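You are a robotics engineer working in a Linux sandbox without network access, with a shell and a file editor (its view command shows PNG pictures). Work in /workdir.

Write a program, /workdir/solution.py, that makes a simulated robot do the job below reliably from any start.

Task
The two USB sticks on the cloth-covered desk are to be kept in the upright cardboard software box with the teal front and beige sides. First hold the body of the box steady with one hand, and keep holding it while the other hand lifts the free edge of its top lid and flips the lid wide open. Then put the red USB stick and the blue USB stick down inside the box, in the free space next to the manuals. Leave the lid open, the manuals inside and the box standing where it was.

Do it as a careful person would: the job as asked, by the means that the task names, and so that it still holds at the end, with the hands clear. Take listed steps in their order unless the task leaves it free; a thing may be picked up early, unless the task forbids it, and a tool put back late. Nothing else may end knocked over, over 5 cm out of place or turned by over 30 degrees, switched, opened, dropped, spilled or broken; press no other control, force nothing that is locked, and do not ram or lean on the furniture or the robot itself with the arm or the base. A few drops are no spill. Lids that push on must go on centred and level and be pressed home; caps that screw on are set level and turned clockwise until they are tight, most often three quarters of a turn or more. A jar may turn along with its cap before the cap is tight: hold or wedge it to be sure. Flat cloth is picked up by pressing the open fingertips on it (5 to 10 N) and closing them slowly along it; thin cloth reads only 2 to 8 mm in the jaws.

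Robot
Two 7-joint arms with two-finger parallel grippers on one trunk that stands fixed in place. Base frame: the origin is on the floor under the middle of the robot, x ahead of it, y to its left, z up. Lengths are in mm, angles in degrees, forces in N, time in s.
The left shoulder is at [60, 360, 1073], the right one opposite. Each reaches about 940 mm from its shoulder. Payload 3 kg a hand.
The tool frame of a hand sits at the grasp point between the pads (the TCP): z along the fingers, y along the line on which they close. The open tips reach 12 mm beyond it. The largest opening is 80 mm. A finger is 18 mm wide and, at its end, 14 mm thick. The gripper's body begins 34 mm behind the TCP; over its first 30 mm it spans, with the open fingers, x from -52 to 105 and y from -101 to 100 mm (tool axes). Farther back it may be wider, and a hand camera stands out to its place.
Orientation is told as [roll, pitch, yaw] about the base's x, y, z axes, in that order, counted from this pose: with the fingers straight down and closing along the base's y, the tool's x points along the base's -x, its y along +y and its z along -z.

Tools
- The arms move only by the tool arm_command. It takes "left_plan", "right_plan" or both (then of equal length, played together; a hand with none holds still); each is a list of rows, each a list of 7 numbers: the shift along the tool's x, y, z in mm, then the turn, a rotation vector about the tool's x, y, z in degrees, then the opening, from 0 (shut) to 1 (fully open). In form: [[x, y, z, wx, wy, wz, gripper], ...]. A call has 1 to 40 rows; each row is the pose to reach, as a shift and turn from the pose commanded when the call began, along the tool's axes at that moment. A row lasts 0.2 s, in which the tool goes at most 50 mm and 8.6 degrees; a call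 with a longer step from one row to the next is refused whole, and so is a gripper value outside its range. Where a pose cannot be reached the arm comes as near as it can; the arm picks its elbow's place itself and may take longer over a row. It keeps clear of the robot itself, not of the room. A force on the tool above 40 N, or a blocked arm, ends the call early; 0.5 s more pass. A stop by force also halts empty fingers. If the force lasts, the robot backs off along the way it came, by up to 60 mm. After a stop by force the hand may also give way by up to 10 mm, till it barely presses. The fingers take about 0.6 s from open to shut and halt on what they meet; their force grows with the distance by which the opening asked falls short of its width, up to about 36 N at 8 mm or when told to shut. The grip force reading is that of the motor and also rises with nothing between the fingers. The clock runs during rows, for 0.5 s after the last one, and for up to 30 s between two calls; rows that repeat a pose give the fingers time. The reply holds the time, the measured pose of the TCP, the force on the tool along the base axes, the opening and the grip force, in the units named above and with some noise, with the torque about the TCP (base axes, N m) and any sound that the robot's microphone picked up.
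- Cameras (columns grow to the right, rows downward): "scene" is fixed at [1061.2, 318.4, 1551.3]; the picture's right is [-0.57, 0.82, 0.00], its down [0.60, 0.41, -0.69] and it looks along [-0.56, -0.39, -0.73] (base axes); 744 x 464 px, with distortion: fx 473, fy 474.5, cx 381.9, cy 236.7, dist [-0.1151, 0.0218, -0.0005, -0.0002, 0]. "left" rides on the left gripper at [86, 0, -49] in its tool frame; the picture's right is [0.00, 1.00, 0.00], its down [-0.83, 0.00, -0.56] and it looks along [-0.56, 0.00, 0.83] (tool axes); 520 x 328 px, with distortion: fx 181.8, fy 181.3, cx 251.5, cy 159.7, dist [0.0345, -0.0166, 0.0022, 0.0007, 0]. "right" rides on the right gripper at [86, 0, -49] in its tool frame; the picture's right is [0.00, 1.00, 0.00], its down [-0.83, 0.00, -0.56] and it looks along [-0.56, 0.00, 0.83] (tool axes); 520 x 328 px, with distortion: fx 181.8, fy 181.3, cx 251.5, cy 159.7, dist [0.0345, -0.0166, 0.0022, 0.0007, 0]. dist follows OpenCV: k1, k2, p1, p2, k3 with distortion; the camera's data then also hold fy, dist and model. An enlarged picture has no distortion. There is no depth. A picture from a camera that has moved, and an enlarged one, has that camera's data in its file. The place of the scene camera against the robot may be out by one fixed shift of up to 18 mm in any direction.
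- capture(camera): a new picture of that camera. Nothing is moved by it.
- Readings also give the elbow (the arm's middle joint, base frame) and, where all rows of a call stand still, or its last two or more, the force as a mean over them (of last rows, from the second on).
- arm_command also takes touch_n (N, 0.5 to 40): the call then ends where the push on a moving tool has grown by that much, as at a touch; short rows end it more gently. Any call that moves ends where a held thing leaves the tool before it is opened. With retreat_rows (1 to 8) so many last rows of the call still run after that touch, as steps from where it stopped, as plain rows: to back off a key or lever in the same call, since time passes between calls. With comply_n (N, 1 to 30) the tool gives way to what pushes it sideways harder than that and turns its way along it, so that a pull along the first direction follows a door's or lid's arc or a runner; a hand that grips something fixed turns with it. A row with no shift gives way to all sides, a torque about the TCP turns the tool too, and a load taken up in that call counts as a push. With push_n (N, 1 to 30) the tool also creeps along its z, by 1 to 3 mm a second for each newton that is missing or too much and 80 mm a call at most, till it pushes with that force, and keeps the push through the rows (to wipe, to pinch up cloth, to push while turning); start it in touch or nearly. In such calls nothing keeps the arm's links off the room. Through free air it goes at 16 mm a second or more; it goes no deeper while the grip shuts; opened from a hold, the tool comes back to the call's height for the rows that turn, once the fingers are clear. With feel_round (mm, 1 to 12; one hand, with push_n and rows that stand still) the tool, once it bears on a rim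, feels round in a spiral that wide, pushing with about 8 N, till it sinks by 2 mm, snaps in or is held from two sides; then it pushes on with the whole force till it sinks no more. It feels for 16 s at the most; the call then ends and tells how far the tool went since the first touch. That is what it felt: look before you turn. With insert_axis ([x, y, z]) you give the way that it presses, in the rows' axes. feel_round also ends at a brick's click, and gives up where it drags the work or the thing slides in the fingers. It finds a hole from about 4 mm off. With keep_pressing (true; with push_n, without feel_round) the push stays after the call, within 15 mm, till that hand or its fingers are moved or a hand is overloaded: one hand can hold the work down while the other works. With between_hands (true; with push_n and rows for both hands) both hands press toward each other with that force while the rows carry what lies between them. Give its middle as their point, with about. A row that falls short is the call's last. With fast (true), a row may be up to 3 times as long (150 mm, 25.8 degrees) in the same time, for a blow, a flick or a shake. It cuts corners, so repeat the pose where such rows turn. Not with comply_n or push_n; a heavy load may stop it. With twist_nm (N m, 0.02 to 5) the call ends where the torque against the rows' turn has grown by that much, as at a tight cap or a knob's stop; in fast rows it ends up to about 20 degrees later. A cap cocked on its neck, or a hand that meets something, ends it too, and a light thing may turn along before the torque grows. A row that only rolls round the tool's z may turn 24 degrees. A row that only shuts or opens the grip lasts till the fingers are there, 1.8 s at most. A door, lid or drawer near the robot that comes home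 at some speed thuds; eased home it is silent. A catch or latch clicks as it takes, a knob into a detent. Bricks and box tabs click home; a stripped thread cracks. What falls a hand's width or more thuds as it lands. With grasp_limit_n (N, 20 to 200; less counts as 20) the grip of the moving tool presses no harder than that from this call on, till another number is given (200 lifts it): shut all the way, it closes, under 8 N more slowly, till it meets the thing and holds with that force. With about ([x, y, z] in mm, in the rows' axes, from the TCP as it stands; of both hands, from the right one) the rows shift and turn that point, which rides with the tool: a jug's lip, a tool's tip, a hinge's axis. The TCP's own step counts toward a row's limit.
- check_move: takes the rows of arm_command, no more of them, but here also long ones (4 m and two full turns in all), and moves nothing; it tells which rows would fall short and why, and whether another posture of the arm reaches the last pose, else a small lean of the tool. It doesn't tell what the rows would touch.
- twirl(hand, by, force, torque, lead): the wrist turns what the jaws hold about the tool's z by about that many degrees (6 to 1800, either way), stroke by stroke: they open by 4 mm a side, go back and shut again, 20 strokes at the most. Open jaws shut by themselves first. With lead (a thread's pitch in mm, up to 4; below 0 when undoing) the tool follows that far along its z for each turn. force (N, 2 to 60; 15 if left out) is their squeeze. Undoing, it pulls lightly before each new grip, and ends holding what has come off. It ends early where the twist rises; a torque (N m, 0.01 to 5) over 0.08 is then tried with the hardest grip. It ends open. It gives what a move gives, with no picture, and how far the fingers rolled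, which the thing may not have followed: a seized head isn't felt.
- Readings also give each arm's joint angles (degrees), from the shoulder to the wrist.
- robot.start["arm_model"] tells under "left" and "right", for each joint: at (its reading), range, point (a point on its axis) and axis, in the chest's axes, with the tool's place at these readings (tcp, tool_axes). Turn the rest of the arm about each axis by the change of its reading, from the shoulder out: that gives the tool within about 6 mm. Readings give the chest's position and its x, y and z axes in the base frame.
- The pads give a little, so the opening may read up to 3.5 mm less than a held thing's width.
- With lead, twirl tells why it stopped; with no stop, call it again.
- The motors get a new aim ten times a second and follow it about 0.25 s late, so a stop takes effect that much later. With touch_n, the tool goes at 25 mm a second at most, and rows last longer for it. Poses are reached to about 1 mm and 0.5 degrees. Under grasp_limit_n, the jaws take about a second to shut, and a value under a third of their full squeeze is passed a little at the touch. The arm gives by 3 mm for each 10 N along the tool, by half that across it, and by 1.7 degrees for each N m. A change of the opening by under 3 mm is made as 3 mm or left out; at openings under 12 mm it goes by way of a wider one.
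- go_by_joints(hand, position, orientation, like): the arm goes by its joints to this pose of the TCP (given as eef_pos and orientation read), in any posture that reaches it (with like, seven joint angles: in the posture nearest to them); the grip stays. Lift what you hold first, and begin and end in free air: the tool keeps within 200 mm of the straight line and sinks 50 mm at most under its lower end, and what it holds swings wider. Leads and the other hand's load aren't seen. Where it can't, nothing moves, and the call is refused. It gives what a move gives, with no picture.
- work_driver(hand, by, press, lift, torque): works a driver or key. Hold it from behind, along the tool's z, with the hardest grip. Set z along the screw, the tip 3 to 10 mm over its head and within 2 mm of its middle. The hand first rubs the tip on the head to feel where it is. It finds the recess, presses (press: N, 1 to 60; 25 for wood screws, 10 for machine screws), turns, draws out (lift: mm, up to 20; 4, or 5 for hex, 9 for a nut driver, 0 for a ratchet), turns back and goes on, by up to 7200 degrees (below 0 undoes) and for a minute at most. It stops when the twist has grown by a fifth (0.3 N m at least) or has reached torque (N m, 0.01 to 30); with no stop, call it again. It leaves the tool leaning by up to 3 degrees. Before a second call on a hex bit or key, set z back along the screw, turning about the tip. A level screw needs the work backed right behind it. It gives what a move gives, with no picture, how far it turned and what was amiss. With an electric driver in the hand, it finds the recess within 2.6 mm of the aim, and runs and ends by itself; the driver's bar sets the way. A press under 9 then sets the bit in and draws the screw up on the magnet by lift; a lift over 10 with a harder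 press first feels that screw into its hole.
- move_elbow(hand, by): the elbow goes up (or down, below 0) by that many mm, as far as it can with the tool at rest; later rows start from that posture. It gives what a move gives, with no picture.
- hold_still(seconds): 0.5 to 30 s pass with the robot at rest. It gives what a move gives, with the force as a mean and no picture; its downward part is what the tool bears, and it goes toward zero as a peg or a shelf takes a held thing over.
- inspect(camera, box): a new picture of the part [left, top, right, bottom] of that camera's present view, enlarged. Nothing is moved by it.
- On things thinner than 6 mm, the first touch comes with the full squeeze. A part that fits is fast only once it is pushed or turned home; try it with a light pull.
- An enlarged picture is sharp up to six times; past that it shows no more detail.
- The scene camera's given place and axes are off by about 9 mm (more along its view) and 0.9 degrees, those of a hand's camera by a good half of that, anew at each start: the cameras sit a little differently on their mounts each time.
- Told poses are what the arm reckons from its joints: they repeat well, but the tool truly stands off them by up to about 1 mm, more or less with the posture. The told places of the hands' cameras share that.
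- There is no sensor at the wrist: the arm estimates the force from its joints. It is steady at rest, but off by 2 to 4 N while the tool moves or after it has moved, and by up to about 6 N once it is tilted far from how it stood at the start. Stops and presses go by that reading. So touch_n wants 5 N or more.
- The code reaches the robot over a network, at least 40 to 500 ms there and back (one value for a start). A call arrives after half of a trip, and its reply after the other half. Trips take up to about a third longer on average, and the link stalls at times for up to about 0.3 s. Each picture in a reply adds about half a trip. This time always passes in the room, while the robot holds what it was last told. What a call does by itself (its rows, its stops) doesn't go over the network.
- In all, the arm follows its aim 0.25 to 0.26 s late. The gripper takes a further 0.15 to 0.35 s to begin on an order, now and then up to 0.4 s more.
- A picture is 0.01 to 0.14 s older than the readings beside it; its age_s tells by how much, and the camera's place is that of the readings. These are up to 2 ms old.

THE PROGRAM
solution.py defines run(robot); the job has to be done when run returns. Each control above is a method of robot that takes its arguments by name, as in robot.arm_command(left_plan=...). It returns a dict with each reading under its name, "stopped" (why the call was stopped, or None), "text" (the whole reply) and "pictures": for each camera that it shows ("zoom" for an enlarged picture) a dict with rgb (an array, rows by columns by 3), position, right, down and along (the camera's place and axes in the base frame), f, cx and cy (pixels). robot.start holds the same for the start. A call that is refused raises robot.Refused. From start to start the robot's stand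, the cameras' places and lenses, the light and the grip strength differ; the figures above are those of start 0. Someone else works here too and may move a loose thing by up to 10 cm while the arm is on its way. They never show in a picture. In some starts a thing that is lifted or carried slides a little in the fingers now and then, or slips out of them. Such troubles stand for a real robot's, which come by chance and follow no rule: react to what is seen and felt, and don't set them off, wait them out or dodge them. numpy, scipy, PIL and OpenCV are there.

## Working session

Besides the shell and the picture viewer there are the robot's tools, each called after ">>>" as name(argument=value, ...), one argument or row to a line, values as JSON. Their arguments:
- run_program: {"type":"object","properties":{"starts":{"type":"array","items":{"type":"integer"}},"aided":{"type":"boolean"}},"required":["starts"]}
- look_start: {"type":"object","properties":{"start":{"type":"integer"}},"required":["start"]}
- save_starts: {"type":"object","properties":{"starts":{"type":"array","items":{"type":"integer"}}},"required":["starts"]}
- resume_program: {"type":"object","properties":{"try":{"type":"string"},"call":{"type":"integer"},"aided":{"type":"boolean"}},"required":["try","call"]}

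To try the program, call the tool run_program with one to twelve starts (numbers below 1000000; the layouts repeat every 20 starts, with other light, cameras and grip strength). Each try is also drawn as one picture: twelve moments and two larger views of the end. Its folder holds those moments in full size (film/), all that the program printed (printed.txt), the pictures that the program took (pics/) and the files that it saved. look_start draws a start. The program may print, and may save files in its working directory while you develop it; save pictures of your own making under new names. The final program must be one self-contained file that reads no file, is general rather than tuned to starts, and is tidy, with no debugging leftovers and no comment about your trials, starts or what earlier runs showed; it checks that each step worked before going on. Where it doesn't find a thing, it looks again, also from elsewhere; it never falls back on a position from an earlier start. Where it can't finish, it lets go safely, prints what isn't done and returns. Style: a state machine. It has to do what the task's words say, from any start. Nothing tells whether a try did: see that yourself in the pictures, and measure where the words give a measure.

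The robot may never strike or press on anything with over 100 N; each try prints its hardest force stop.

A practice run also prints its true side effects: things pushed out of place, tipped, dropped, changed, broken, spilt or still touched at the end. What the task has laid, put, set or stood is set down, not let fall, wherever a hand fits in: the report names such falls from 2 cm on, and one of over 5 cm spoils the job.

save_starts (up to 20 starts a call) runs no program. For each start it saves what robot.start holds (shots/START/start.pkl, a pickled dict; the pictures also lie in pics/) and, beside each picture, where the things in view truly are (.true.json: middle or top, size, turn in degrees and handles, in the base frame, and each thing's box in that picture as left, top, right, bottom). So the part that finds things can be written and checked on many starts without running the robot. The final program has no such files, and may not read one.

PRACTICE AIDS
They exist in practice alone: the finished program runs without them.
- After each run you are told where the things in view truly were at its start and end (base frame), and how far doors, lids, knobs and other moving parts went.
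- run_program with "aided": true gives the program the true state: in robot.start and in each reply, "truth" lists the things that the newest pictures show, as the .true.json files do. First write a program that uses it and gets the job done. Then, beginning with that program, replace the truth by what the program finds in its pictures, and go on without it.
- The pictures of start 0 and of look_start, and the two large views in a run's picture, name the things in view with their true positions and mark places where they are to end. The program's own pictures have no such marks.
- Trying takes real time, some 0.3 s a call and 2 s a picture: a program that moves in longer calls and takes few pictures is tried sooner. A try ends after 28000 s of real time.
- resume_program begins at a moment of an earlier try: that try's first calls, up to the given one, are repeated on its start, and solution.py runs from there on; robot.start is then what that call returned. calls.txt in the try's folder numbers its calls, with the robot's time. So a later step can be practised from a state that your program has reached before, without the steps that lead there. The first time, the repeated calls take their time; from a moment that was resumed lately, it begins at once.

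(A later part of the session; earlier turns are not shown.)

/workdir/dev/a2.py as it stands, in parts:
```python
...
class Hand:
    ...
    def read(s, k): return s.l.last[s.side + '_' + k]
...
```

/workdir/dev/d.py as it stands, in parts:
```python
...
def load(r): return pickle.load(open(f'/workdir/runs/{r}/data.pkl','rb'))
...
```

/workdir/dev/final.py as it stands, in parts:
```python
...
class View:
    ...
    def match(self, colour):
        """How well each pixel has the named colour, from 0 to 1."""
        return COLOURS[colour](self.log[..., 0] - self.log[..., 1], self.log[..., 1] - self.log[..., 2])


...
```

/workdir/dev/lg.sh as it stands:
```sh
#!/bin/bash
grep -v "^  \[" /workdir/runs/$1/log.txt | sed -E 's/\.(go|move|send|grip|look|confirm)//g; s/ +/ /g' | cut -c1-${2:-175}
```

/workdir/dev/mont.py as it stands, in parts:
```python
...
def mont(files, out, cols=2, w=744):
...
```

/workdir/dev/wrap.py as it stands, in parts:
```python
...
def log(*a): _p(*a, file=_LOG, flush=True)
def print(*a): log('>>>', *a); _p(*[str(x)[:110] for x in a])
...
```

```bash
cd /workdir; dev/lg.sh 024_start103 | grep -n "" | sed -n '/PLAN Stick(pose=array(\[618/,$p' | head -70
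```

```text
380: PLAN Stick(pose=array([618.1, 178.4, 755.4, -0.3]), attitude='flat') Grasp(side='left', quarter=0, tilt=28, skew=0, roll=0, behind=10) [ 26.1 2.9 -9.1 136.2 -28.2 15.8 -137.7
381: CHECK_MOVE every row is in reach
382:t=439.3 pick.travel ar l [607.8 179.1 997. ] [ 0 28 180] F [ 0 -1 1] o 0.0 e [ 159 346 1384] 
383:t=446.5 pick ar l [607.5 177.3 834.8] [ 0 28 180] F [0 1 1] o 35.0 e [ 280 376 1314] 
384: measure_stick (Stick(pose=([618.5, 179.5, 756.6, -0.4]), attitude='flat'), f32(1.0)) 0.0s
385:t=449.1 pick ar l [609.3 179.1 790.9] [ 0 28 180] F [2 0 2] o 35.0 e [ 307 378 1286] 
386: measure_stick (Stick(pose=([618.6, 179.5, 754.3, -0.5]), attitude='flat'), f32(1.0)) 0.0s
387:t=450.7 pick ar l [608.5 180.4 776.6] [ 0 28 180] F [1 1 0] o 35.0 e [ 315 383 1276] 
388:t=454.4 pick ar l [608.1 180. 765.1] [ 0 28 180] F [0 1 2] o 35.0 e [ 321 382 1268] STOP stopped in row 15 (left hand): the force on the tool changed by as much as was asked; 
389:t=456.9 pick ar l [608.1 180. 765.1] [ 0 28 180] F [0 1 2] o 18.0 e [ 321 382 1268] 
390:t=459.6 carry ar l [608.3 179.4 996.2] [ 0 28 180] F [ 2 0 -1] o 18.0 e [ 160 348 1384] 
391: TRUE usb stick [625.0, 179.0, 986.0] -90.0 90
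392: measure_held (array([ 2.7, 0.3, 16.3]), np.float64(27.9)) 0.1s
393: CHECK_MOVE every row is in reach
394:t=462.3 carry.travel ar l [635.8 96.5 998.6] [ 19 -10 -146] F [0 0 1] o 0.0 e [ 241 388 1343] STOP stopped in row 8 (left hand): the held thing left the tool; the commanded po
395:>>> carry: stopped in row 8 (left hand): the held thing left the tool; the commanded pose is now the measured one
396: CHECK_MOVE every row is in reach
397:t=465.1 find_stick.scan.travel ar l [607.2 164.8 996.3] [ 0 25 155] F [ 1 -2 1] o 0.0 e [ 170 371 1380] thud
398:t=466.0 find_stick.scan ar l [606. 164.3 996.5] [ 0 25 156] F [ 2 -2 1] o 0.0 e [ 170 372 1380] 
399: TRUE usb stick [288.0, 95.0, 9.0] -39.0 90
400:t=467.6 find_stick.scan ar l [540. 140.3 995.8] [ 0 25 156] F [ 0 -2 2] o 0.0 e [ 89 287 1390] 
401:t=469.3 find_stick.scan ar l [565.4 74. 996.1] [ 0 25 155] F [ 1 -1 1] o 0.0 e [ 124 268 1380] 
402: search_stick [] 0.0s
403: CHECK_MOVE every row is in reach
404:t=471.2 find_stick.scan.travel ar l [698.7 145.9 995.8] [ 0 25 157] F [0 0 0] o 0.0 e [ 200 235 1340] 
405:t=472.1 find_stick.scan ar l [698.3 146.2 996.7] [ 0 25 158] F [ 0 1 -1] o 0.0 e [ 199 235 1341] 
406:t=473.4 find_stick.scan ar l [633. 119.5 995.5] [ 0 25 158] F [2 1 2] o 0.0 e [ 159 253 1365] 
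407:t=474.7 find_stick.scan ar l [658.9 54.4 996.2] [ 0 25 157] F [-1 0 1] o 0.0 e [ 174 208 1338] 
408: search_stick [] 0.0s
409: CHECK_MOVE every row is in reach
410:t=476.8 find_stick.scan.travel ar l [564.7 149.9 995.3] [ 0 25 152] F [ 0 0 -1] o 0.0 e [ 134 349 1391] 
411:t=477.6 find_stick.scan ar l [564.7 149.5 996.8] [ 0 25 152] F [ 0 0 -1] o 0.0 e [ 134 350 1391] 
412:t=478.9 find_stick.scan ar l [497.3 128.6 995.9] [ 0 25 152] F [ 1 -1 0] o 0.0 e [ 108 394 1394] 
413:t=480.3 find_stick.scan ar l [516.3 60.2 996.5] [ 0 25 152] F [2 1 0] o 0.0 e [ 127 331 1391] 
414: search_stick [] 0.0s
415: CHECK_MOVE every row is in reach
416:t=483.2 find_stick.scan.travel ar l [834.6 143.2 996.9] [ 0 25 160] F [1 0 2] o 0.0 e [ 297 222 1251] 
417:t=484.0 find_stick.scan ar l [834.8 144.3 995.5] [ 0 25 161] F [ 1 -1 1] o 0.0 e [ 296 222 1251] 
418:t=485.4 find_stick.scan ar l [770.8 113.6 996.1] [ 0 25 161] F [ 2 0 -1] o 0.0 e [ 249 209 1293] 
419:t=487.1 find_stick.scan ar l [800.6 47.3 996.1] [ 0 25 161] F [-1 -2 2] o 0.0 e [ 274 189 1251] 
420: search_stick [(0.45, [1083, 425, 796, 87], 'flat'), (0.26, [1052, 160, 811, 77], 'upright')] 0.1s
421:t=488.9 find_stick.scan.travel ar l [ 800.9 48.5 1093.1] [ 0 25 161] F [ 0 -3 1] o 0.0 e [ 263 201 1273] 
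422: CHECK_MOVE every row is in reach
423:t=490.8 find_stick.scan.travel ar l [ 717.9 -107.4 1096.5] [ 0 25 141] F [ 2 -1 0] o 0.0 e [ 235 171 1274] 
424:t=492.1 find_stick.scan ar l [ 717.4 -108.6 996.6] [ 0 25 141] F [-1 -2 3] o 0.0 e [ 244 159 1253] 
425:t=493.4 find_stick.scan ar l [ 647.7 -114.2 995.1] [ 0 25 141] F [ 1 -2 0] o 0.0 e [ 196 163 1295] 
426:t=494.7 find_stick.scan ar l [ 653.6 -185.4 996.5] [ 0 25 141] F [0 1 2] o 0.0 e [ 210 131 1251] 
427: search_stick [(0.26, [1061, 1, 827, 101], 'flat')] 0.0s
428:t=496.5 find_stick.scan.travel ar l [ 653.1 -185.8 1092.5] [ 0 25 141] F [-1 -1 -1] o 0.0 e [ 205 148 1274] 
429: CHECK_MOVE every row is in reach
430:t=498.0 find_stick.scan.travel ar l [ 586.4 -106.5 1095.7] [ 0 25 134] F [0 0 1] o 0.0 e [ 150 218 1353] 
431:t=499.3 find_stick.scan ar l [ 586.8 -105.7 996.8] [ 0 25 134] F [ 1 -1 0] o 0.0 e [ 166 188 1330] 
432:t=500.6 find_stick.scan ar l [ 515.5 -104.8 995.6] [ 0 25 134] F [ 1 -1 2] o 0.0 e [ 131 213 1356] 
433:t=501.9 find_stick.scan ar l [ 513.8 -176.4 996.4] [ 0 25 134] F [ 0 -2 3] o 0.0 e [ 137 173 1329] 
434: search_stick [] 0.0s
435:t=503.7 find_stick.scan.travel ar l [ 513.5 -176.4 1092.6] [ 0 25 134] F [ 1 -1 0] o 0.0 e [ 125 204 1353] 
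436: CHECK_MOVE every row is in reach
437:t=506.2 find_stick.scan.travel ar l [ 784.2 -63.7 1096.5] [ 0 25 146] F [2 0 2] o 0.0 e [ 282 179 1231] 
438:t=507.5 find_stick.scan ar l [784.7 -65. 996.8] [ 0 25 146] F [-1 -1 3] o 0.0 e [ 281 164 1212] 
439:t=508.8 find_stick.scan ar l [715.7 -77.8 995.5] [ 0 26 146] F [ 3 -2 2] o 0.0 e [ 227 155 1264] 
440:t=510.1 find_stick.scan ar l [ 727.4 -148.9 995.8] [ 0 25 146] F [1 1 1] o 0.0 e [ 252 134 1209] 
441: search_stick [] 0.0s
442:t=511.9 find_stick.scan.travel ar l [ 727.5 -149.3 1091.9] [ 0 25 146] F [ 1 -1 0] o 0.0 e [ 254 147 1226] 
443: CHECK_MOVE every row is in reach
444:t=515.8 find_stick.scan.travel ar l [ 674.9 390.9 1097.7] [ 0 25 178] F [-1 -2 2] o 0.0 e [ 142 366 1389] 
445:t=517.1 find_stick.scan ar l [677.9 390.7 996.1] [ 0 25 178] F [-1 -2 3] o 0.0 e [ 194 302 1365] 
446:t=518.8 find_stick.scan ar l [625.2 341.6 996.1] [ 0 25 178] F [2 1 1] o 0.0 e [ 148 340 1387] 
447:t=520.0 find_stick.scan ar l [674.5 292.4 996.9] [ 0 25 178] F [1 0 1] o 0.0 e [ 181 274 1364] 
448: search_stick [] 0.0s
449: CHECK_MOVE every row is in reach
```

```bash
cd /workdir; dev/lg.sh 024_start102 | grep -n "" | sed -n '/PLAN/,$p' | head -50
```

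```text
62: PLAN Stick(pose=array([808.5, -0.1, 755. , 0.2]), attitude='flat') Grasp(side='left', quarter=0, tilt=28, skew=8, roll=0, behind=10) [ 28.1 44.5 0.2 70.8 -23.8 44.1 -129.4] N
63: CHECK_MOVE every row is in reach
64:t=82.9 pick.travel ar l [798.6 1.5 994.1] [ 0 28 -172] F [2 2 0] o 80.0 e [ 307 228 1241] 
65:t=89.9 pick ar l [797.7 -0.1 834.3] [ 0 28 -172] F [1 1 0] o 35.3 e [ 333 209 1168] 
66: measure_stick (Stick(pose=([809.1, -0.8, 757.4, 0.1]), attitude='flat'), f32(1.0)) 0.0s
67:t=92.2 pick ar l [798.9 -0.8 792.2] [ 0 28 -172] F [ 3 1 -1] o 35.3 e [ 340 205 1138] 
68: measure_stick (Stick(pose=([809.1, -0.9, 756.5, 0.3]), attitude='flat'), f32(1.0)) 0.1s
69:t=93.5 pick ar l [799.7 -1.8 778.3] [ 0 28 -172] F [2 0 0] o 35.3 e [ 342 205 1127] 
70:t=97.9 pick ar l [799.3 -1.3 765.9] [ 0 28 -172] F [0 1 5] o 35.4 e [ 343 204 1117] 
71:t=100.3 pick ar l [799.2 -1.1 765.9] [ 0 28 -172] F [0 1 5] o 18.2 e [ 343 204 1117] 
72:t=103.6 carry ar l [800. -1.9 988.6] [ 0 28 -172] F [ 3 1 -1] o 18.2 e [ 308 225 1236] 
73:>>> carry: the left hand fell short of its aim
74:t=104.3 regain ar l [800. -1.8 995. ] [ 0 28 -172] F [ 3 1 -2] o 18.2 e [ 307 225 1238] 
75: TRUE usb stick [818.0, 2.0, 984.0] -80.0 90
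76: measure_held (array([ 3.4, -0.2, 16.1]), np.float64(27.9)) 0.1s
77: CHECK_MOVE every row is in reach
78:t=107.7 carry.travel ar l [706.4 -6.3 999.9] [ 17 -40 -120] F [0 1 0] o 26.2 e [ 303 312 1286] thud
79:t=110.4 carry.travel ar l [705.8 -6.6 999.3] [ 16 -40 -119] F [0 1 0] o 34.0 e [ 303 312 1286] 
80:t=113.0 carry.travel ar l [705.8 -6.6 999.3] [ 16 -40 -119] F [0 1 0] o 0.0 e [ 303 312 1286] 
81:>>> carry: dropped
82: CHECK_MOVE every row is in reach
83:t=116.6 find_stick.scan.travel ar l [682.8 63.8 993.9] [ 0 25 151] F [ 1 0 -1] o 0.0 e [ 241 313 1341] 
84:t=117.4 find_stick.scan ar l [682.2 63.7 994.6] [ 0 25 150] F [ 1 -1 -2] o 0.0 e [ 240 312 1341] 
85:t=118.5 find_stick.scan ar l [614.1 46.1 994. ] [ 0 25 150] F [ 0 1 -1] o 0.0 e [ 198 310 1365] 
86:t=119.7 find_stick.scan ar l [633.7 -24. 995.6] [ 0 25 151] F [ 0 2 -1] o 0.0 e [ 229 282 1341] 
87: search_stick [(2.16, [653, 263, 745, 77], 'upright'), (2.11, [654, 264, 745, 81], 'upright'), (1.45, [717, 422, 746, 94], 'upright')] 0.1s
88: search_stick [(1.12, [570, 179, 755, 180], 'flat'), (0.74, [574, 165, 766, 181], 'on edge'), (0.47, [618, 72, 883, 183], 'upright')] 0.1s
89: measure_stick (Stick(pose=([567.1, 179.7, 755.6, 180.1]), attitude='flat'), f32(1.0)) 0.0s
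90: measure_stick (Stick(pose=([570.9, 170.5, 767.8, 208.7]), attitude='on edge'), f32(0.76363635)) 0.3s
91: CHECK_MOVE every row is in reach
92:t=122.2 find_stick.scan.travel ar l [649.3 150. 993.6] [ 0 25 156] F [ 1 0 -2] o 0.0 e [ 196 334 1369] 
93:t=122.9 find_stick.scan ar l [649.7 150.8 994.8] [ 0 25 156] F [ 0 0 -2] o 0.0 e [ 195 334 1369] 
94:t=124.0 find_stick.scan ar l [583.6 125.2 994.8] [ 0 25 156] F [1 2 1] o 0.0 e [ 150 326 1385] 
95:t=125.0 find_stick.scan ar l [608.3 58.2 994.3] [ 0 25 156] F [ 0 2 -1] o 0.0 e [ 191 314 1369] 
96: search_stick [(2.41, [653, 266, 742, 71], 'upright'), (2.39, [653, 266, 742, -114], 'upright'), (1.75, [718, 420, 746, 89], 'upright')] 0.2s
97: measure_stick (Stick(pose=([687.2, -94.8, 778.9, 185. ]), attitude='upright'), f32(0.7508677)) 0.5s
98: search_stick [(1.9, [569, 180, 751, 180], 'flat'), (1.9, [568, 181, 750, -180], 'flat'), (1.27, [568, 176, 747, 181], 'on edge')] 0.1s
99: measure_stick (Stick(pose=([570.1, 177.8, 758.9, 180.2]), attitude='flat'), f32(1.0)) 0.0s
100: measure_stick (Stick(pose=([569.7, 182.6, 753.5, 180.3]), attitude='on edge'), f32(0.5625)) 0.3s
101: CHECK_MOVE every row is in reach
102:t=128.0 find_stick.scan.travel ar l [671. -21.8 995. ] [ 0 25 144] F [2 1 0] o 0.0 e [ 259 291 1323] 
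103:t=128.7 find_stick.scan ar l [671.8 -22.5 994.5] [ 0 25 144] F [2 1 0] o 0.0 e [ 259 290 1322] 
104:t=129.8 find_stick.scan ar l [603.1 -32.9 994.3] [ 0 25 144] F [ 1 0 -2] o 0.0 e [ 219 291 1350] 
105:t=130.9 find_stick.scan ar l [ 612.7 -103.4 994.5] [ 0 25 144] F [ 0 2 -1] o 0.0 e [ 246 260 1322] 
106: search_stick [(1.67, [653, 267, 742, 41], 'upright'), (1.63, [654, 258, 750, 81], 'upright'), (0.85, [717, 422, 747, 93], 'upright')] 0.1s
107: search_stick [(1.61, [569, 180, 754, 181], 'flat'), (1.56, [562, 203, 727, 179], 'flat'), (1.19, [563, 200, 721, 180], 'on edge')] 0.1s
108: measure_stick (Stick(pose=([568.8, 176.3, 759.1, 180.1]), attitude='flat'), f32(1.0)) 0.0s
109: measure_stick (Stick(pose=([566.6, 178.8, 756.5, 180.2]), attitude='on edge'), f32(0.8181818)) 0.4s
110:t=133.1 find_stick.scan.travel ar l [ 612. -102.6 1090.4] [ 0 25 144] F [ 2 1 -2] o 0.0 e [ 219 274 1345] 
111: CHECK_MOVE every row is in reach
```

```bash
cd /workdir; cat > dev/t48.py <<'E'
import glob,re,os
import numpy as np
for f in sorted(glob.glob('/workdir/runs/*/log.txt')):
    L=open(f).read().split('\n'); name=f.split('/')[-2]
    box=None
    for i,l in enumerate(L):
        m=re.search(r'TRUE software box \[([^\]]*)\]',l)
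        if m and box is None: box=np.array(eval(m.group(1)))
        if 'held thing left' in l and l.startswith('t='):
            m=re.match(r't=(\S+) (\S+) \S+ (\S) \[([^\]]*)\]',l)
            if not m: continue
            p=np.array(m.group(4).split(),float)
            nxt=[]
            for k in L[i:i+60]:
                mm=re.search(r'TRUE usb stick \[([^\]]*)\] (\S+) (\S+)',k)
                if mm: nxt.append((np.array(eval(mm.group(1)))-[*box[:2],0]).astype(int).tolist()+[mm.group(3)])
            print(name, re.sub(r'\.(go|move|send|grip|look|confirm)','',m.group(2)), (p-[*box[:2],0]).round().astype(int), '->', nxt[:1])
E
python dev/t48.py
```

```text
014_start4 carry.travel [-68 352 998] -> [[-77, 376, 758, '90']]
018_start11 carry [148 239 872] -> [[163, 242, 755, '90']]
018_start11 carry [147 239 931] -> [[162, 243, 989, '90']]
020_start13 carry [-92 418 997] -> [[-77, 418, 988, '90']]
020_start16 carry [149 239 995] -> [[165, 243, 986, '90']]
020_start19 carry [149 238 851] -> [[168, 243, 986, '90']]
020_start19 carry.travel [  44  229 1002] -> [[77, 168, 758, '96']]
020_start19 insert [ 22   3 952] -> [[36, -35, 944, '104']]
022_start100 carry [150 240 887] -> [[165, 242, 755, '90']]
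022_start100 carry [150 239 995] -> [[164, 239, 986, '90']]
022_start106 shift [157 185 776] -> [[154, 181, 755, '90']]
022_start106 insert [ -26  159 1002] -> [[-30, 162, 758, '96']]
022_start109 shift [172 188 776] -> [[167, 186, 755, '90']]
022_start109 regain [172 188 797] -> [[167, 186, 755, '90']]
022_start110 carry [148 238 928] -> [[214, 208, 755, '90']]
022_start110 carry [148 239 874] -> [[163, 242, 987, '90']]
022_start110 carry.travel [  66  230 1002] -> [[70, 183, 758, '90']]
022_start110 carry [ 72 187 997] -> [[96, 191, 758, '90']]
022_start110 shift [100 196 777] -> [[107, 196, 757, '86']]
022_start110 carry.travel [  52  227 1005] -> [[58, 139, 777, '180']]
022_start111 carry [148 239 844] -> [[166, 240, 986, '90']]
022_start111 carry.travel [  54  230 1000] -> [[69, 182, 762, '90']]
023_start103 carry [-92 418 997] -> [[-74, 416, 986, '89']]
023_start103 carry [-107  309  847] -> [[-107, 303, 762, '90']]
023_start103 carry [-110  309  932] -> [[-102, 306, 762, '90']]
024_start103 carry.travel [-64 336 999] -> [[-412, 334, 9, '90']]
024_start110 carry [150 238 918] -> [[165, 241, 988, '90']]
```

```bash
cd /workdir; dev/lg.sh 024_start102 | grep -E "TRUE|measure_stick|>>>|upright" | sed -n '1,60p' | cut -c1-150 | grep -v "flat\|on edge" | head -40
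```

```text
 TRUE software box [650.0, -239.0, 868.0] 180.0 0
 TRUE usb stick [815.0, 0.0, 755.0] -90.0 90
 TRUE usb stick [575.0, 180.0, 755.0] -90.0 90
 search_stick [(2.4, [653, 265, 745, 83], 'upright'), (2.38, [654, 267, 741, 78], 'upright'), (1.75, [792, 2, 739, 80], 'upright')] 0.2s
>>> carry: the left hand fell short of its aim
 TRUE usb stick [818.0, 2.0, 984.0] -80.0 90
>>> carry: dropped
 search_stick [(2.16, [653, 263, 745, 77], 'upright'), (2.11, [654, 264, 745, 81], 'upright'), (1.45, [717, 422, 746, 94], 'upright')] 0.1s
 search_stick [(2.41, [653, 266, 742, 71], 'upright'), (2.39, [653, 266, 742, -114], 'upright'), (1.75, [718, 420, 746, 89], 'upright')] 0.2s
 measure_stick (Stick(pose=([687.2, -94.8, 778.9, 185. ]), attitude='upright'), f32(0.7508677)) 0.5s
 search_stick [(1.67, [653, 267, 742, 41], 'upright'), (1.63, [654, 258, 750, 81], 'upright'), (0.85, [717, 422, 747, 93], 'upright')] 0.1s
 search_stick [(2.4, [653, 266, 743, 74], 'upright'), (2.37, [654, 265, 743, 93], 'upright'), (1.74, [717, 421, 745, 95], 'upright')] 0.2s
 measure_stick (Stick(pose=([686.8, -95.2, 779.3, 185.3]), attitude='upright'), f32(0.75070685)) 0.4s
 search_stick [(1.72, [653, 261, 747, 75], 'upright'), (1.66, [654, 258, 750, 109], 'upright'), (0.88, [716, 418, 749, 94], 'upright')] 0.1s
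 search_stick [(2.44, [653, 266, 742, 73], 'upright'), (2.35, [654, 263, 747, 106], 'upright'), (1.82, [717, 418, 748, 89], 'upright')] 0.2s
 measure_stick (Stick(pose=([686.8, -95.3, 778.7, 185.1]), attitude='upright'), f32(0.74524695)) 0.5s
 search_stick [(1.69, [653, 262, 747, 73], 'upright'), (1.66, [654, 259, 749, 74], 'upright'), (0.93, [716, 413, 752, 91], 'upright')] 0.1s
 search_stick [(2.38, [654, 265, 744, 99], 'upright'), (2.36, [653, 266, 741, 78], 'upright'), (1.78, [718, 422, 744, 87], 'upright')] 0.2s
 measure_stick (Stick(pose=([686.9, -94.5, 779. , 185.1]), attitude='upright'), f32(0.7492619)) 0.4s
 search_stick [(1.68, [653, 265, 743, 72], 'upright'), (1.66, [653, 268, 742, 40], 'upright'), (0.88, [716, 413, 752, 88], 'upright')] 0.1s
 search_stick [(2.39, [653, 267, 741, 75], 'upright'), (2.36, [652, 267, 741, 71], 'upright'), (1.84, [717, 418, 748, 89], 'upright')] 0.2s
 measure_stick (Stick(pose=([687.7, -95.2, 780.2, 188.2]), attitude='upright'), f32(0.6936355)) 0.4s
 search_stick [(2.47, [654, 270, 740, 192], 'upright'), (2.43, [652, 264, 746, 54], 'upright'), (1.12, [721, 423, 744, 103], 'upright')] 0.1s
 search_stick [(1.6, [716, 419, 747, 100], 'upright'), (1.47, [689, -98, 765, -180], 'upright'), (1.38, [651, 267, 740, 95], 'upright')] 0.2s
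 measure_stick (Stick(pose=([ 688.8, -98. , 772.1, -179.7]), attitude='upright'), f32(0.8461485)) 0.3s
```

```bash
cd /workdir; cat dev/t16.py; cat dev/d.py; cat dev/mont.py; cat dev/sub.py; grep -n "" runs/024_start102/log.txt | grep -E "^[0-9]+:  \[|search_stick|measure_stick|TRUE" | sed -n '30,75p' | cut -c1-170
```

```text
from d import *
import time
exec(open('/workdir/dev/final.py').read())
class Fake:
    class Refused(Exception): pass
def job(i=0,box=(700,-239,937,0)):
    r=Fake(); r.start=pickle.load(open(f'/workdir/shots/{i}/start.pkl','rb')); j=Job(r)
    j.box=np.array(box,float); j.lid=163; j.gap=-17.7; j.link.readings=dict(r.start)
    j.link.readings.update({'left_eef_pos':[box[0]+60,box[1]+280,997],'left_joint angles':[12.4,43,21.5,79.3,-38.3,42.6,-129.6],'right_eef_pos':[520,-560,1200],'right_joint angles':[43.6,-22.4,-56.7,111.0,-18.7,82.3,-188.4]})
    b=j.box[:3]
    books=grid(np.arange(-87,108,6.5),np.arange(-96.5,135,6.6),[-137])+b
    m=grid(np.arange(-55,56,5),np.arange(-30,31,5)); h=1-(m[:,0]/58)**2-(m[:,1]/32)**2; mouse=np.c_[m,-187+36*np.sqrt(np.maximum(h,0))][h>.1]+b+[-23,294,0]
    keys=grid(np.arange(-20,150,8),np.arange(479,700,8),[-167])+b
    j.obstacles=np.vstack([books,mouse,keys]); return j
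if __name__=='__main__':
  for box in ((700,-239,937,0),(650,-289,937,0)):
    j=job(0,box)
    for off in ((159,239,-182,0),(-81,419,-182,0)):
        j.stick=Stick(j.box+off,False); t=time.time(); g,(above,q)=j.plan_grasp(); print(g,above[0],q,'%.1f'%(time.time()-t))
        j.link.readings['left_joint angles']=q
        ins,(a2,q2)=j.plan_insertion(j.left,g,g.held(j.stick)); print('  ',ins,a2[0],q2,[p[0]-j.box[:3] for p in j.insertion_poses(ins,g,g.held(j.stick))])
        for x in np.linspace(0,1,7): p,A,_,_=j.left.arm.forward(q+x*(q2-q)); print('        ',p-j.box[:3],round(headroom(box_points(j.box,163,-17.7),(p,A),19,30)),end='')
        print()
import sys, pickle, cv2, numpy as np, json, glob
sys.path.insert(0,'/workdir/dev')
from mont import mont
np.set_printoptions(precision=1, suppress=True, linewidth=200)
def load(r): return pickle.load(open(f'/workdir/runs/{r}/data.pkl','rb'))
def get(D,tag,side=None): return [d for d in D['data'] if d['tag']==tag and side in (None,d['side'])]
RUNS=['009_start%d'%i for i in (0,1,2,4,5,6)]
def parts(*names):
    g={}
    for n in names: exec(compile(open(f'/workdir/dev/{n}.py').read(),n,'exec'),g)
    g.pop('__builtins__',None); return g
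def draw(view,segs,im=None,s=2,col=(0,255,255)):
    if im is None: im=cv2.resize(view.rgb[:,:,::-1].astype(np.uint8),None,fx=s,fy=s,interpolation=cv2.INTER_CUBIC)
    for a,b in segs:
        P=view.project(a+np.linspace(0,1,8)[:,None]*(b-a))
        if np.abs(P).max()<3000: cv2.polylines(im,[np.round(((P+.5)*s-.5)*16).astype(np.int32)],False,col,1,cv2.LINE_AA,4)
    return im
def T(truth,name): return [t for t in truth if t['name']==name]
import sys, cv2, numpy as np
def mont(files, out, cols=2, w=744):
    ims = []
    for f in files:
        im = cv2.imread(f) if isinstance(f, str) else f
        im = cv2.resize(im, (w, int(round(im.shape[0] * w / im.shape[1]))), interpolation=cv2.INTER_CUBIC if w > im.shape[1] else cv2.INTER_AREA)
        if isinstance(f, str): cv2.putText(im, '/'.join(f.split('/')[-3::2]), (5, 16), 0, 0.5, (0, 255, 255), 1)
        ims.append(im)
    h = max(i.shape[0] for i in ims)
    ims = [np.pad(i, ((0, h - i.shape[0]), (0, 0), (0, 0))) for i in ims]
    while len(ims) % cols: ims.append(ims[0] * 0)
    cv2.imwrite(out, np.vstack([np.hstack(ims[i:i + cols]) for i in range(0, len(ims), cols)]))
if __name__ == '__main__':
    mont(sys.argv[3:], 'dev/m.png', int(sys.argv[1]), int(sys.argv[2]))
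def sub(f, a, b):
    s=open(f).read(); assert s.count(a)==1, (f, a, s.count(a)); open(f,'w').write(s.replace(a,b))
72:  [19] find_stick.recognise inspect left
73:       measure_stick (Stick(pose=([ 808.1,   -0.2,  758.8, -179.8]), attitude='flat'), f32(1.0)) 0.0s
74:       measure_stick (Stick(pose=([ 808.2,    4.2,  753.7, -179.7]), attitude='on edge'), f32(0.5555556)) 0.3s
75:       search_stick [(2.23, [570, 179, 755, 180], 'flat'), (2.16, [566, 182, 750, 184], 'flat'), (1.31, [573, 173, 756, 187], 'on edge')] 0.1s
76:  [20] find_stick.recognise inspect left
77:       measure_stick (Stick(pose=([570.8, 176.5, 759.1, 180.2]), attitude='flat'), f32(0.9012757)) 0.1s
78:       measure_stick (Stick(pose=([572.8, 174.1, 762.4, 218. ]), attitude='on edge'), f32(0.7095238)) 0.4s
79:  [21] find_stick inspect left
81:  [22] find_stick inspect left
82:       measure_stick (Stick(pose=([808.5,  -0.1, 755. ,   0.2]), attitude='flat'), f32(1.0)) 0.1s
83:       measure_stick (Stick(pose=([808. ,  -0.3, 775.4,   0. ]), attitude='on edge'), f32(0.5)) 0.5s
89:  [24] pick inspect left
90:       measure_stick (Stick(pose=([809.1,  -0.8, 757.4,   0.1]), attitude='flat'), f32(1.0)) 0.0s
92:  [25] pick inspect left
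93:       measure_stick (Stick(pose=([809.1,  -0.9, 756.5,   0.3]), attitude='flat'), f32(1.0)) 0.1s
100:  [26] carry.sits_well inspect left
101:        TRUE usb stick [818.0, 2.0, 984.0] -80.0 90
111:  [27] find_stick.scan capture left
113:  [28] find_stick.scan capture left
115:  [29] find_stick.scan capture left
116:       search_stick [(2.16, [653, 263, 745, 77], 'upright'), (2.11, [654, 264, 745, 81], 'upright'), (1.45, [717, 422, 746, 94], 'upright')] 0.1s
117:       search_stick [(1.12, [570, 179, 755, 180], 'flat'), (0.74, [574, 165, 766, 181], 'on edge'), (0.47, [618, 72, 883, 183], 'upright')] 0.1s
118:  [30] find_stick.recognise inspect left
119:       measure_stick (Stick(pose=([567.1, 179.7, 755.6, 180.1]), attitude='flat'), f32(1.0)) 0.0s
120:       measure_stick (Stick(pose=([570.9, 170.5, 767.8, 208.7]), attitude='on edge'), f32(0.76363635)) 0.3s
124:  [31] find_stick.scan capture left
126:  [32] find_stick.scan capture left
128:  [33] find_stick.scan capture left
129:       search_stick [(2.41, [653, 266, 742, 71], 'upright'), (2.39, [653, 266, 742, -114], 'upright'), (1.75, [718, 420, 746, 89], 'upright')] 0.2s
130:  [34] find_stick.recognise inspect left
131:       measure_stick (Stick(pose=([687.2, -94.8, 778.9, 185. ]), attitude='upright'), f32(0.7508677)) 0.5s
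132:       search_stick [(1.9, [569, 180, 751, 180], 'flat'), (1.9, [568, 181, 750, -180], 'flat'), (1.27, [568, 176, 747, 181], 'on edge')] 0.1s
133:  [35] find_stick.recognise inspect left
134:       measure_stick (Stick(pose=([570.1, 177.8, 758.9, 180.2]), attitude='flat'), f32(1.0)) 0.0s
135:       measure_stick (Stick(pose=([569.7, 182.6, 753.5, 180.3]), attitude='on edge'), f32(0.5625)) 0.3s
139:  [36] find_stick.scan capture left
141:  [37] find_stick.scan capture left
143:  [38] find_stick.scan capture left
144:       search_stick [(1.67, [653, 267, 742, 41], 'upright'), (1.63, [654, 258, 750, 81], 'upright'), (0.85, [717, 422, 747, 93], 'upright')] 0.1s
145:       search_stick [(1.61, [569, 180, 754, 181], 'flat'), (1.56, [562, 203, 727, 179], 'flat'), (1.19, [563, 200, 721, 180], 'on edge')] 0.1s
146:  [39] find_stick.recognise inspect left
147:       measure_stick (Stick(pose=([568.8, 176.3, 759.1, 180.1]), attitude='flat'), f32(1.0)) 0.0s
148:       measure_stick (Stick(pose=([566.6, 178.8, 756.5, 180.2]), attitude='on edge'), f32(0.8181818)) 0.4s
153:  [40] find_stick.scan capture left
155:  [41] find_stick.scan capture left
157:  [42] find_stick.scan capture left
```

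```bash
cd /workdir/dev; cat > t49.py <<'E'
from d import *
exec(open('final.py').read())
run,idx=sys.argv[1],list(map(int,sys.argv[3:])); cols=int(sys.argv[2])
D=load(run); ims=[]
for i in idx:
    d=D['data'][i]; im=np.ascontiguousarray(np.asarray(d['cam']['rgb'])[:,:,::-1]); cv2.putText(im,f'{i} {d["tag"][-20:]}',(4,14),0,.45,(0,255,255),1); ims.append(im)
mont(ims,'m.png',cols,520)
E
python t49.py 024_start102 3 27 28 29 31 33 34 36 37 38
```

```text
(no output)
```

View /workdir/dev/m.png

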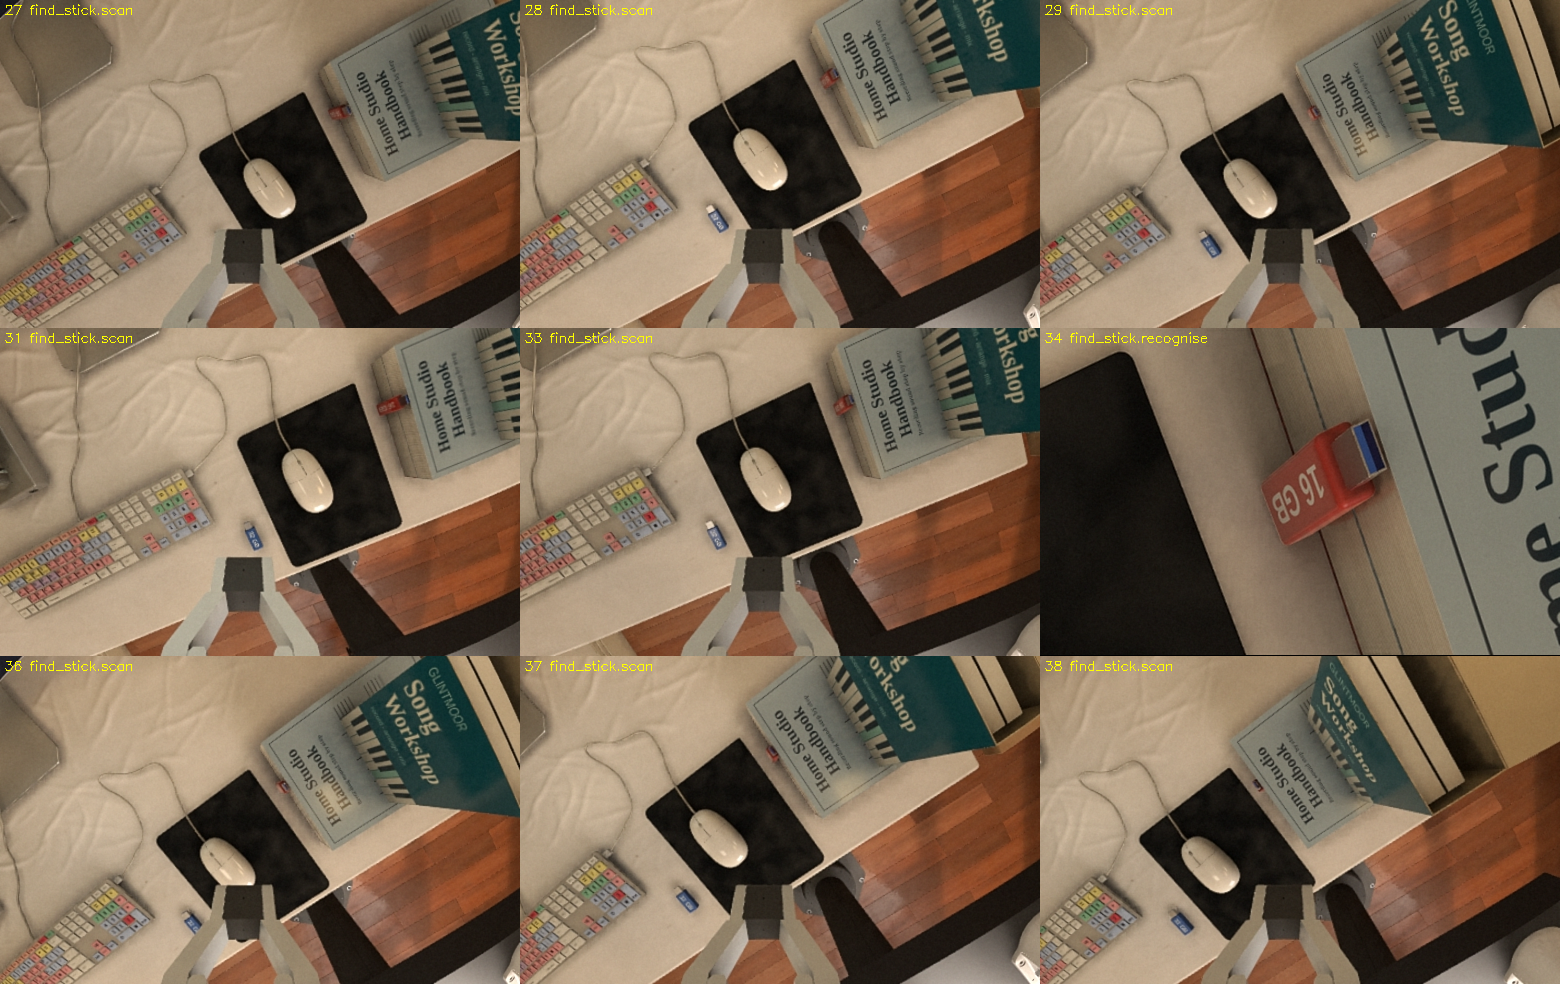

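```bash
cd /workdir; grep -E "^  \[|measure_stick|TRUE|>>>|PLAN|pick" runs/024_start105/log.txt | sed -n '/carry: dropped/,$p' | grep -v "scan capture" | sed -E 's/Stick\(pose=//; s/ +/ /g' | cut -c1-150 | head -75
```

```text
>>> carry: dropped
 TRUE usb stick [636.0, -89.0, 759.0] 174.0 90
 [30] find_stick.recognise inspect left
 measure_stick (([ 645.1, -92.7, 764.2, -164.9]), attitude='flat'), f32(0.52978224)) 0.2s
 measure_stick (([ 642.7, -90.4, 740.3, -164.9]), attitude='on edge'), f32(0.9444444)) 0.0s
 [31] find_stick.recognise inspect left
 measure_stick (([ 570.2, 179.5, 750.9, -179.5]), attitude='flat'), f32(1.0)) 0.0s
 measure_stick (([ 575.7, 166.9, 768.2, -153. ]), attitude='on edge'), f32(0.7843248)) 0.3s
 [35] find_stick.recognise inspect left
 measure_stick (([ 643.7, -93.4, 767.2, -164.6]), attitude='flat'), f32(0.5348581)) 0.3s
 measure_stick (([ 645.6, -85.8, 743. , -164.7]), attitude='on edge'), f32(0.9444444)) 0.1s
 [36] find_stick.recognise inspect left
 measure_stick (([ 570.1, 177.8, 753.1, -179.4]), attitude='flat'), f32(1.0)) 0.1s
 measure_stick (([ 570.4, 175.9, 754.8, -179.4]), attitude='on edge'), f32(0.9)) 0.1s
 [37] find_stick inspect left
 [38] find_stick inspect left
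 measure_stick (([641.6, -84.6, 767.9, 15. ]), attitude='flat'), f32(0.5143805)) 0.6s
 measure_stick (([642.8, -89. , 761.8, 15.2]), attitude='on edge'), f32(1.0)) 0.1s
 PLAN array([642.8, -89. , 761.8, 15.2]), attitude='on edge') Grasp(side='left', quarter=3, tilt=28, skew=-16, roll=0, behind=10) [ 40.6 24.1 -10.1 87
t=167.1 pick.travel ar l [ 629.9 -17.7 1091.8] [ 0 25 142] F [ 1 0 -3] o 0.0 e [ 264 392 1326] 
t=174.2 pick.travel go l [ 640.3 -79.5 1095.6] [ 0 28 89] F [-1 1 -2] o 0.0 e [ 224 239 1328] 
t=185.2 pick ar l [640.2 -79.1 837.9] [ 0 28 89] F [0 0 1] o 80.0 e [ 286 199 1245] 
 [40] pick inspect left
 measure_stick (([641.2, -88.1, 760.1, 16. ]), attitude='on edge'), f32(0.8885519)) 0.3s
t=188.5 pick ar l [637.7 -78.6 790.7] [ 0 28 90] F [0 0 0] o 80.0 e [ 299 192 1220] 
 [41] pick inspect left
 measure_stick (([639.3, -93.1, 770. , 15.6]), attitude='on edge'), f32(0.526152)) 0.4s
>>> pick: the red stick is no longer where it was
 [45] find_stick.recognise inspect left
 measure_stick (([ 644.2, -93.4, 766.6, -164.6]), attitude='flat'), f32(0.5418144)) 0.3s
 measure_stick (([ 645.9, -86.1, 742.4, -164.7]), attitude='on edge'), f32(0.9444444)) 0.0s
 [46] find_stick.recognise inspect left
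 measure_stick (([570.5, 178. , 752.4, 180.2]), attitude='flat'), f32(0.27272728)) 0.2s
 measure_stick (([570.9, 177. , 754.2, 176.9]), attitude='on edge'), f32(0.25)) 0.3s
 [47] find_stick inspect left
 [48] find_stick inspect left
 measure_stick (([642. , -84.5, 765.4, 15. ]), attitude='flat'), f32(0.53999877)) 0.5s
 measure_stick (([643.1, -89. , 760.1, 15.4]), attitude='on edge'), f32(1.0)) 0.1s
 PLAN array([643.1, -89. , 760.1, 15.4]), attitude='on edge') Grasp(side='left', quarter=1, tilt=-20, skew=-16, roll=0, behind=10) [ 16.5 27.2 21.7 83
t=239.8 pick.travel ar l [ 632. -12.7 1091.7] [ 0 25 143] F [ 0 0 -2] o 80.0 e [ 232 356 1351] 
t=244.3 pick.travel ar l [ 641.1 -79.5 1096.4] [ 0 -20 -91] F [ 0 2 -1] o 80.0 e [ 275 295 1310] 
t=255.4 pick ar l [640.4 -79.7 835. ] [ 0 -20 -91] F [0 1 0] o 80.0 e [ 340 279 1221] 
 [50] pick inspect left
 measure_stick (([641.1, -86. , 760.2, 15.2]), attitude='on edge'), f32(1.0)) 0.0s
t=258.3 pick ar l [639. -75.8 790.8] [ 0 -20 -91] F [0 0 1] o 80.0 e [ 350 275 1197] 
 [51] pick inspect left
 measure_stick (([641.1, -86.3, 759.9, 15.7]), attitude='on edge'), f32(1.0)) 0.0s
t=259.9 pick ar l [638.3 -76.3 776.5] [ 0 -20 -90] F [-1 1 0] o 80.0 e [ 351 270 1190] 
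t=262.9 pick ar l [638.3 -76. 767.7] [ 0 -20 -90] F [-1 0 1] o 80.0 e [ 353 269 1185] STOP stopped in row 11 (left hand): the force on the tool change
t=265.8 pick ar l [638.5 -76.8 767.8] [ 0 -20 -90] F [0 0 0] o 0.0 e [ 353 268 1184] 
t=268.7 pick ar l [638.5 -76.8 767.8] [ 0 -20 -90] F [0 0 0] o 80.0 e [ 353 268 1184] 
>>> pick: the fingers did not close on the stick
 TRUE usb stick [610.0, -97.0, 759.0] 160.0 90
 [55] find_stick.recognise inspect left
 measure_stick (([ 631.2, -94.4, 727.3, -177. ]), attitude='upright'), f32(0.875)) 0.0s
 [56] find_stick.recognise inspect left
 measure_stick (([ 571.1, 177.2, 753.9, -179.8]), attitude='flat'), f32(0.2563604)) 0.3s
 measure_stick (([ 571.6, 176.1, 756.3, -184.9]), attitude='on edge'), f32(0.2376)) 0.3s
 [57] find_stick inspect left
 [58] find_stick inspect left
 measure_stick (([629.5, -97.3, 751.2, 6.9]), attitude='upright'), f32(0.80955124)) 0.7s
 PLAN array([629.5, -97.3, 751.2, 6.9]), attitude='upright') Grasp(side='left', quarter=3, tilt=20, skew=8, roll=0, behind=2) [ -16.9 52.6 78.6 85.4 -
t=304.0 pick.travel ar l [ 631.2 -12.8 1091.7] [ 0 25 143] F [ 2 1 -1] o 80.0 e [ 231 356 1351] 
t=306.4 pick.travel ar l [ 629.8 -95.4 1095.7] [ 0 20 105] F [1 0 0] o 80.0 e [ 305 336 1288] 
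t=317.4 pick ar l [629. -94.5 838.7] [ 0 20 105] F [0 0 1] o 35.0 e [ 360 319 1194] 
 [60] pick inspect left
 measure_stick (([629.5, -95.5, 753.3, -0.7]), attitude='upright'), f32(0.19264811)) 0.2s
>>> pick: the red stick is no longer where it was
 [64] find_stick.recognise inspect left
 measure_stick (([ 633.8, -91.2, 707.9, -177.5]), attitude='upright'), f32(0.0)) 0.3s
 [65] find_stick.recognise inspect left
 measure_stick (([ 617.8, -102.7, 766.2, -175.6]), attitude='flat'), f32(0.48226687)) 0.3s
 measure_stick (([ 621.7, -100. , 756.1, -216.1]), attitude='on edge'), f32(0.4714286)) 0.4s
 [66] find_stick.recognise inspect left
 measure_stick (([ 570.3, 177.5, 753.4, -179.5]), attitude='flat'), f32(1.0)) 0.1s
```

```bash
cd /workdir/dev; python t49.py 024_start105 3 38 41 51 57 58 60
```

```text
(no output)
```

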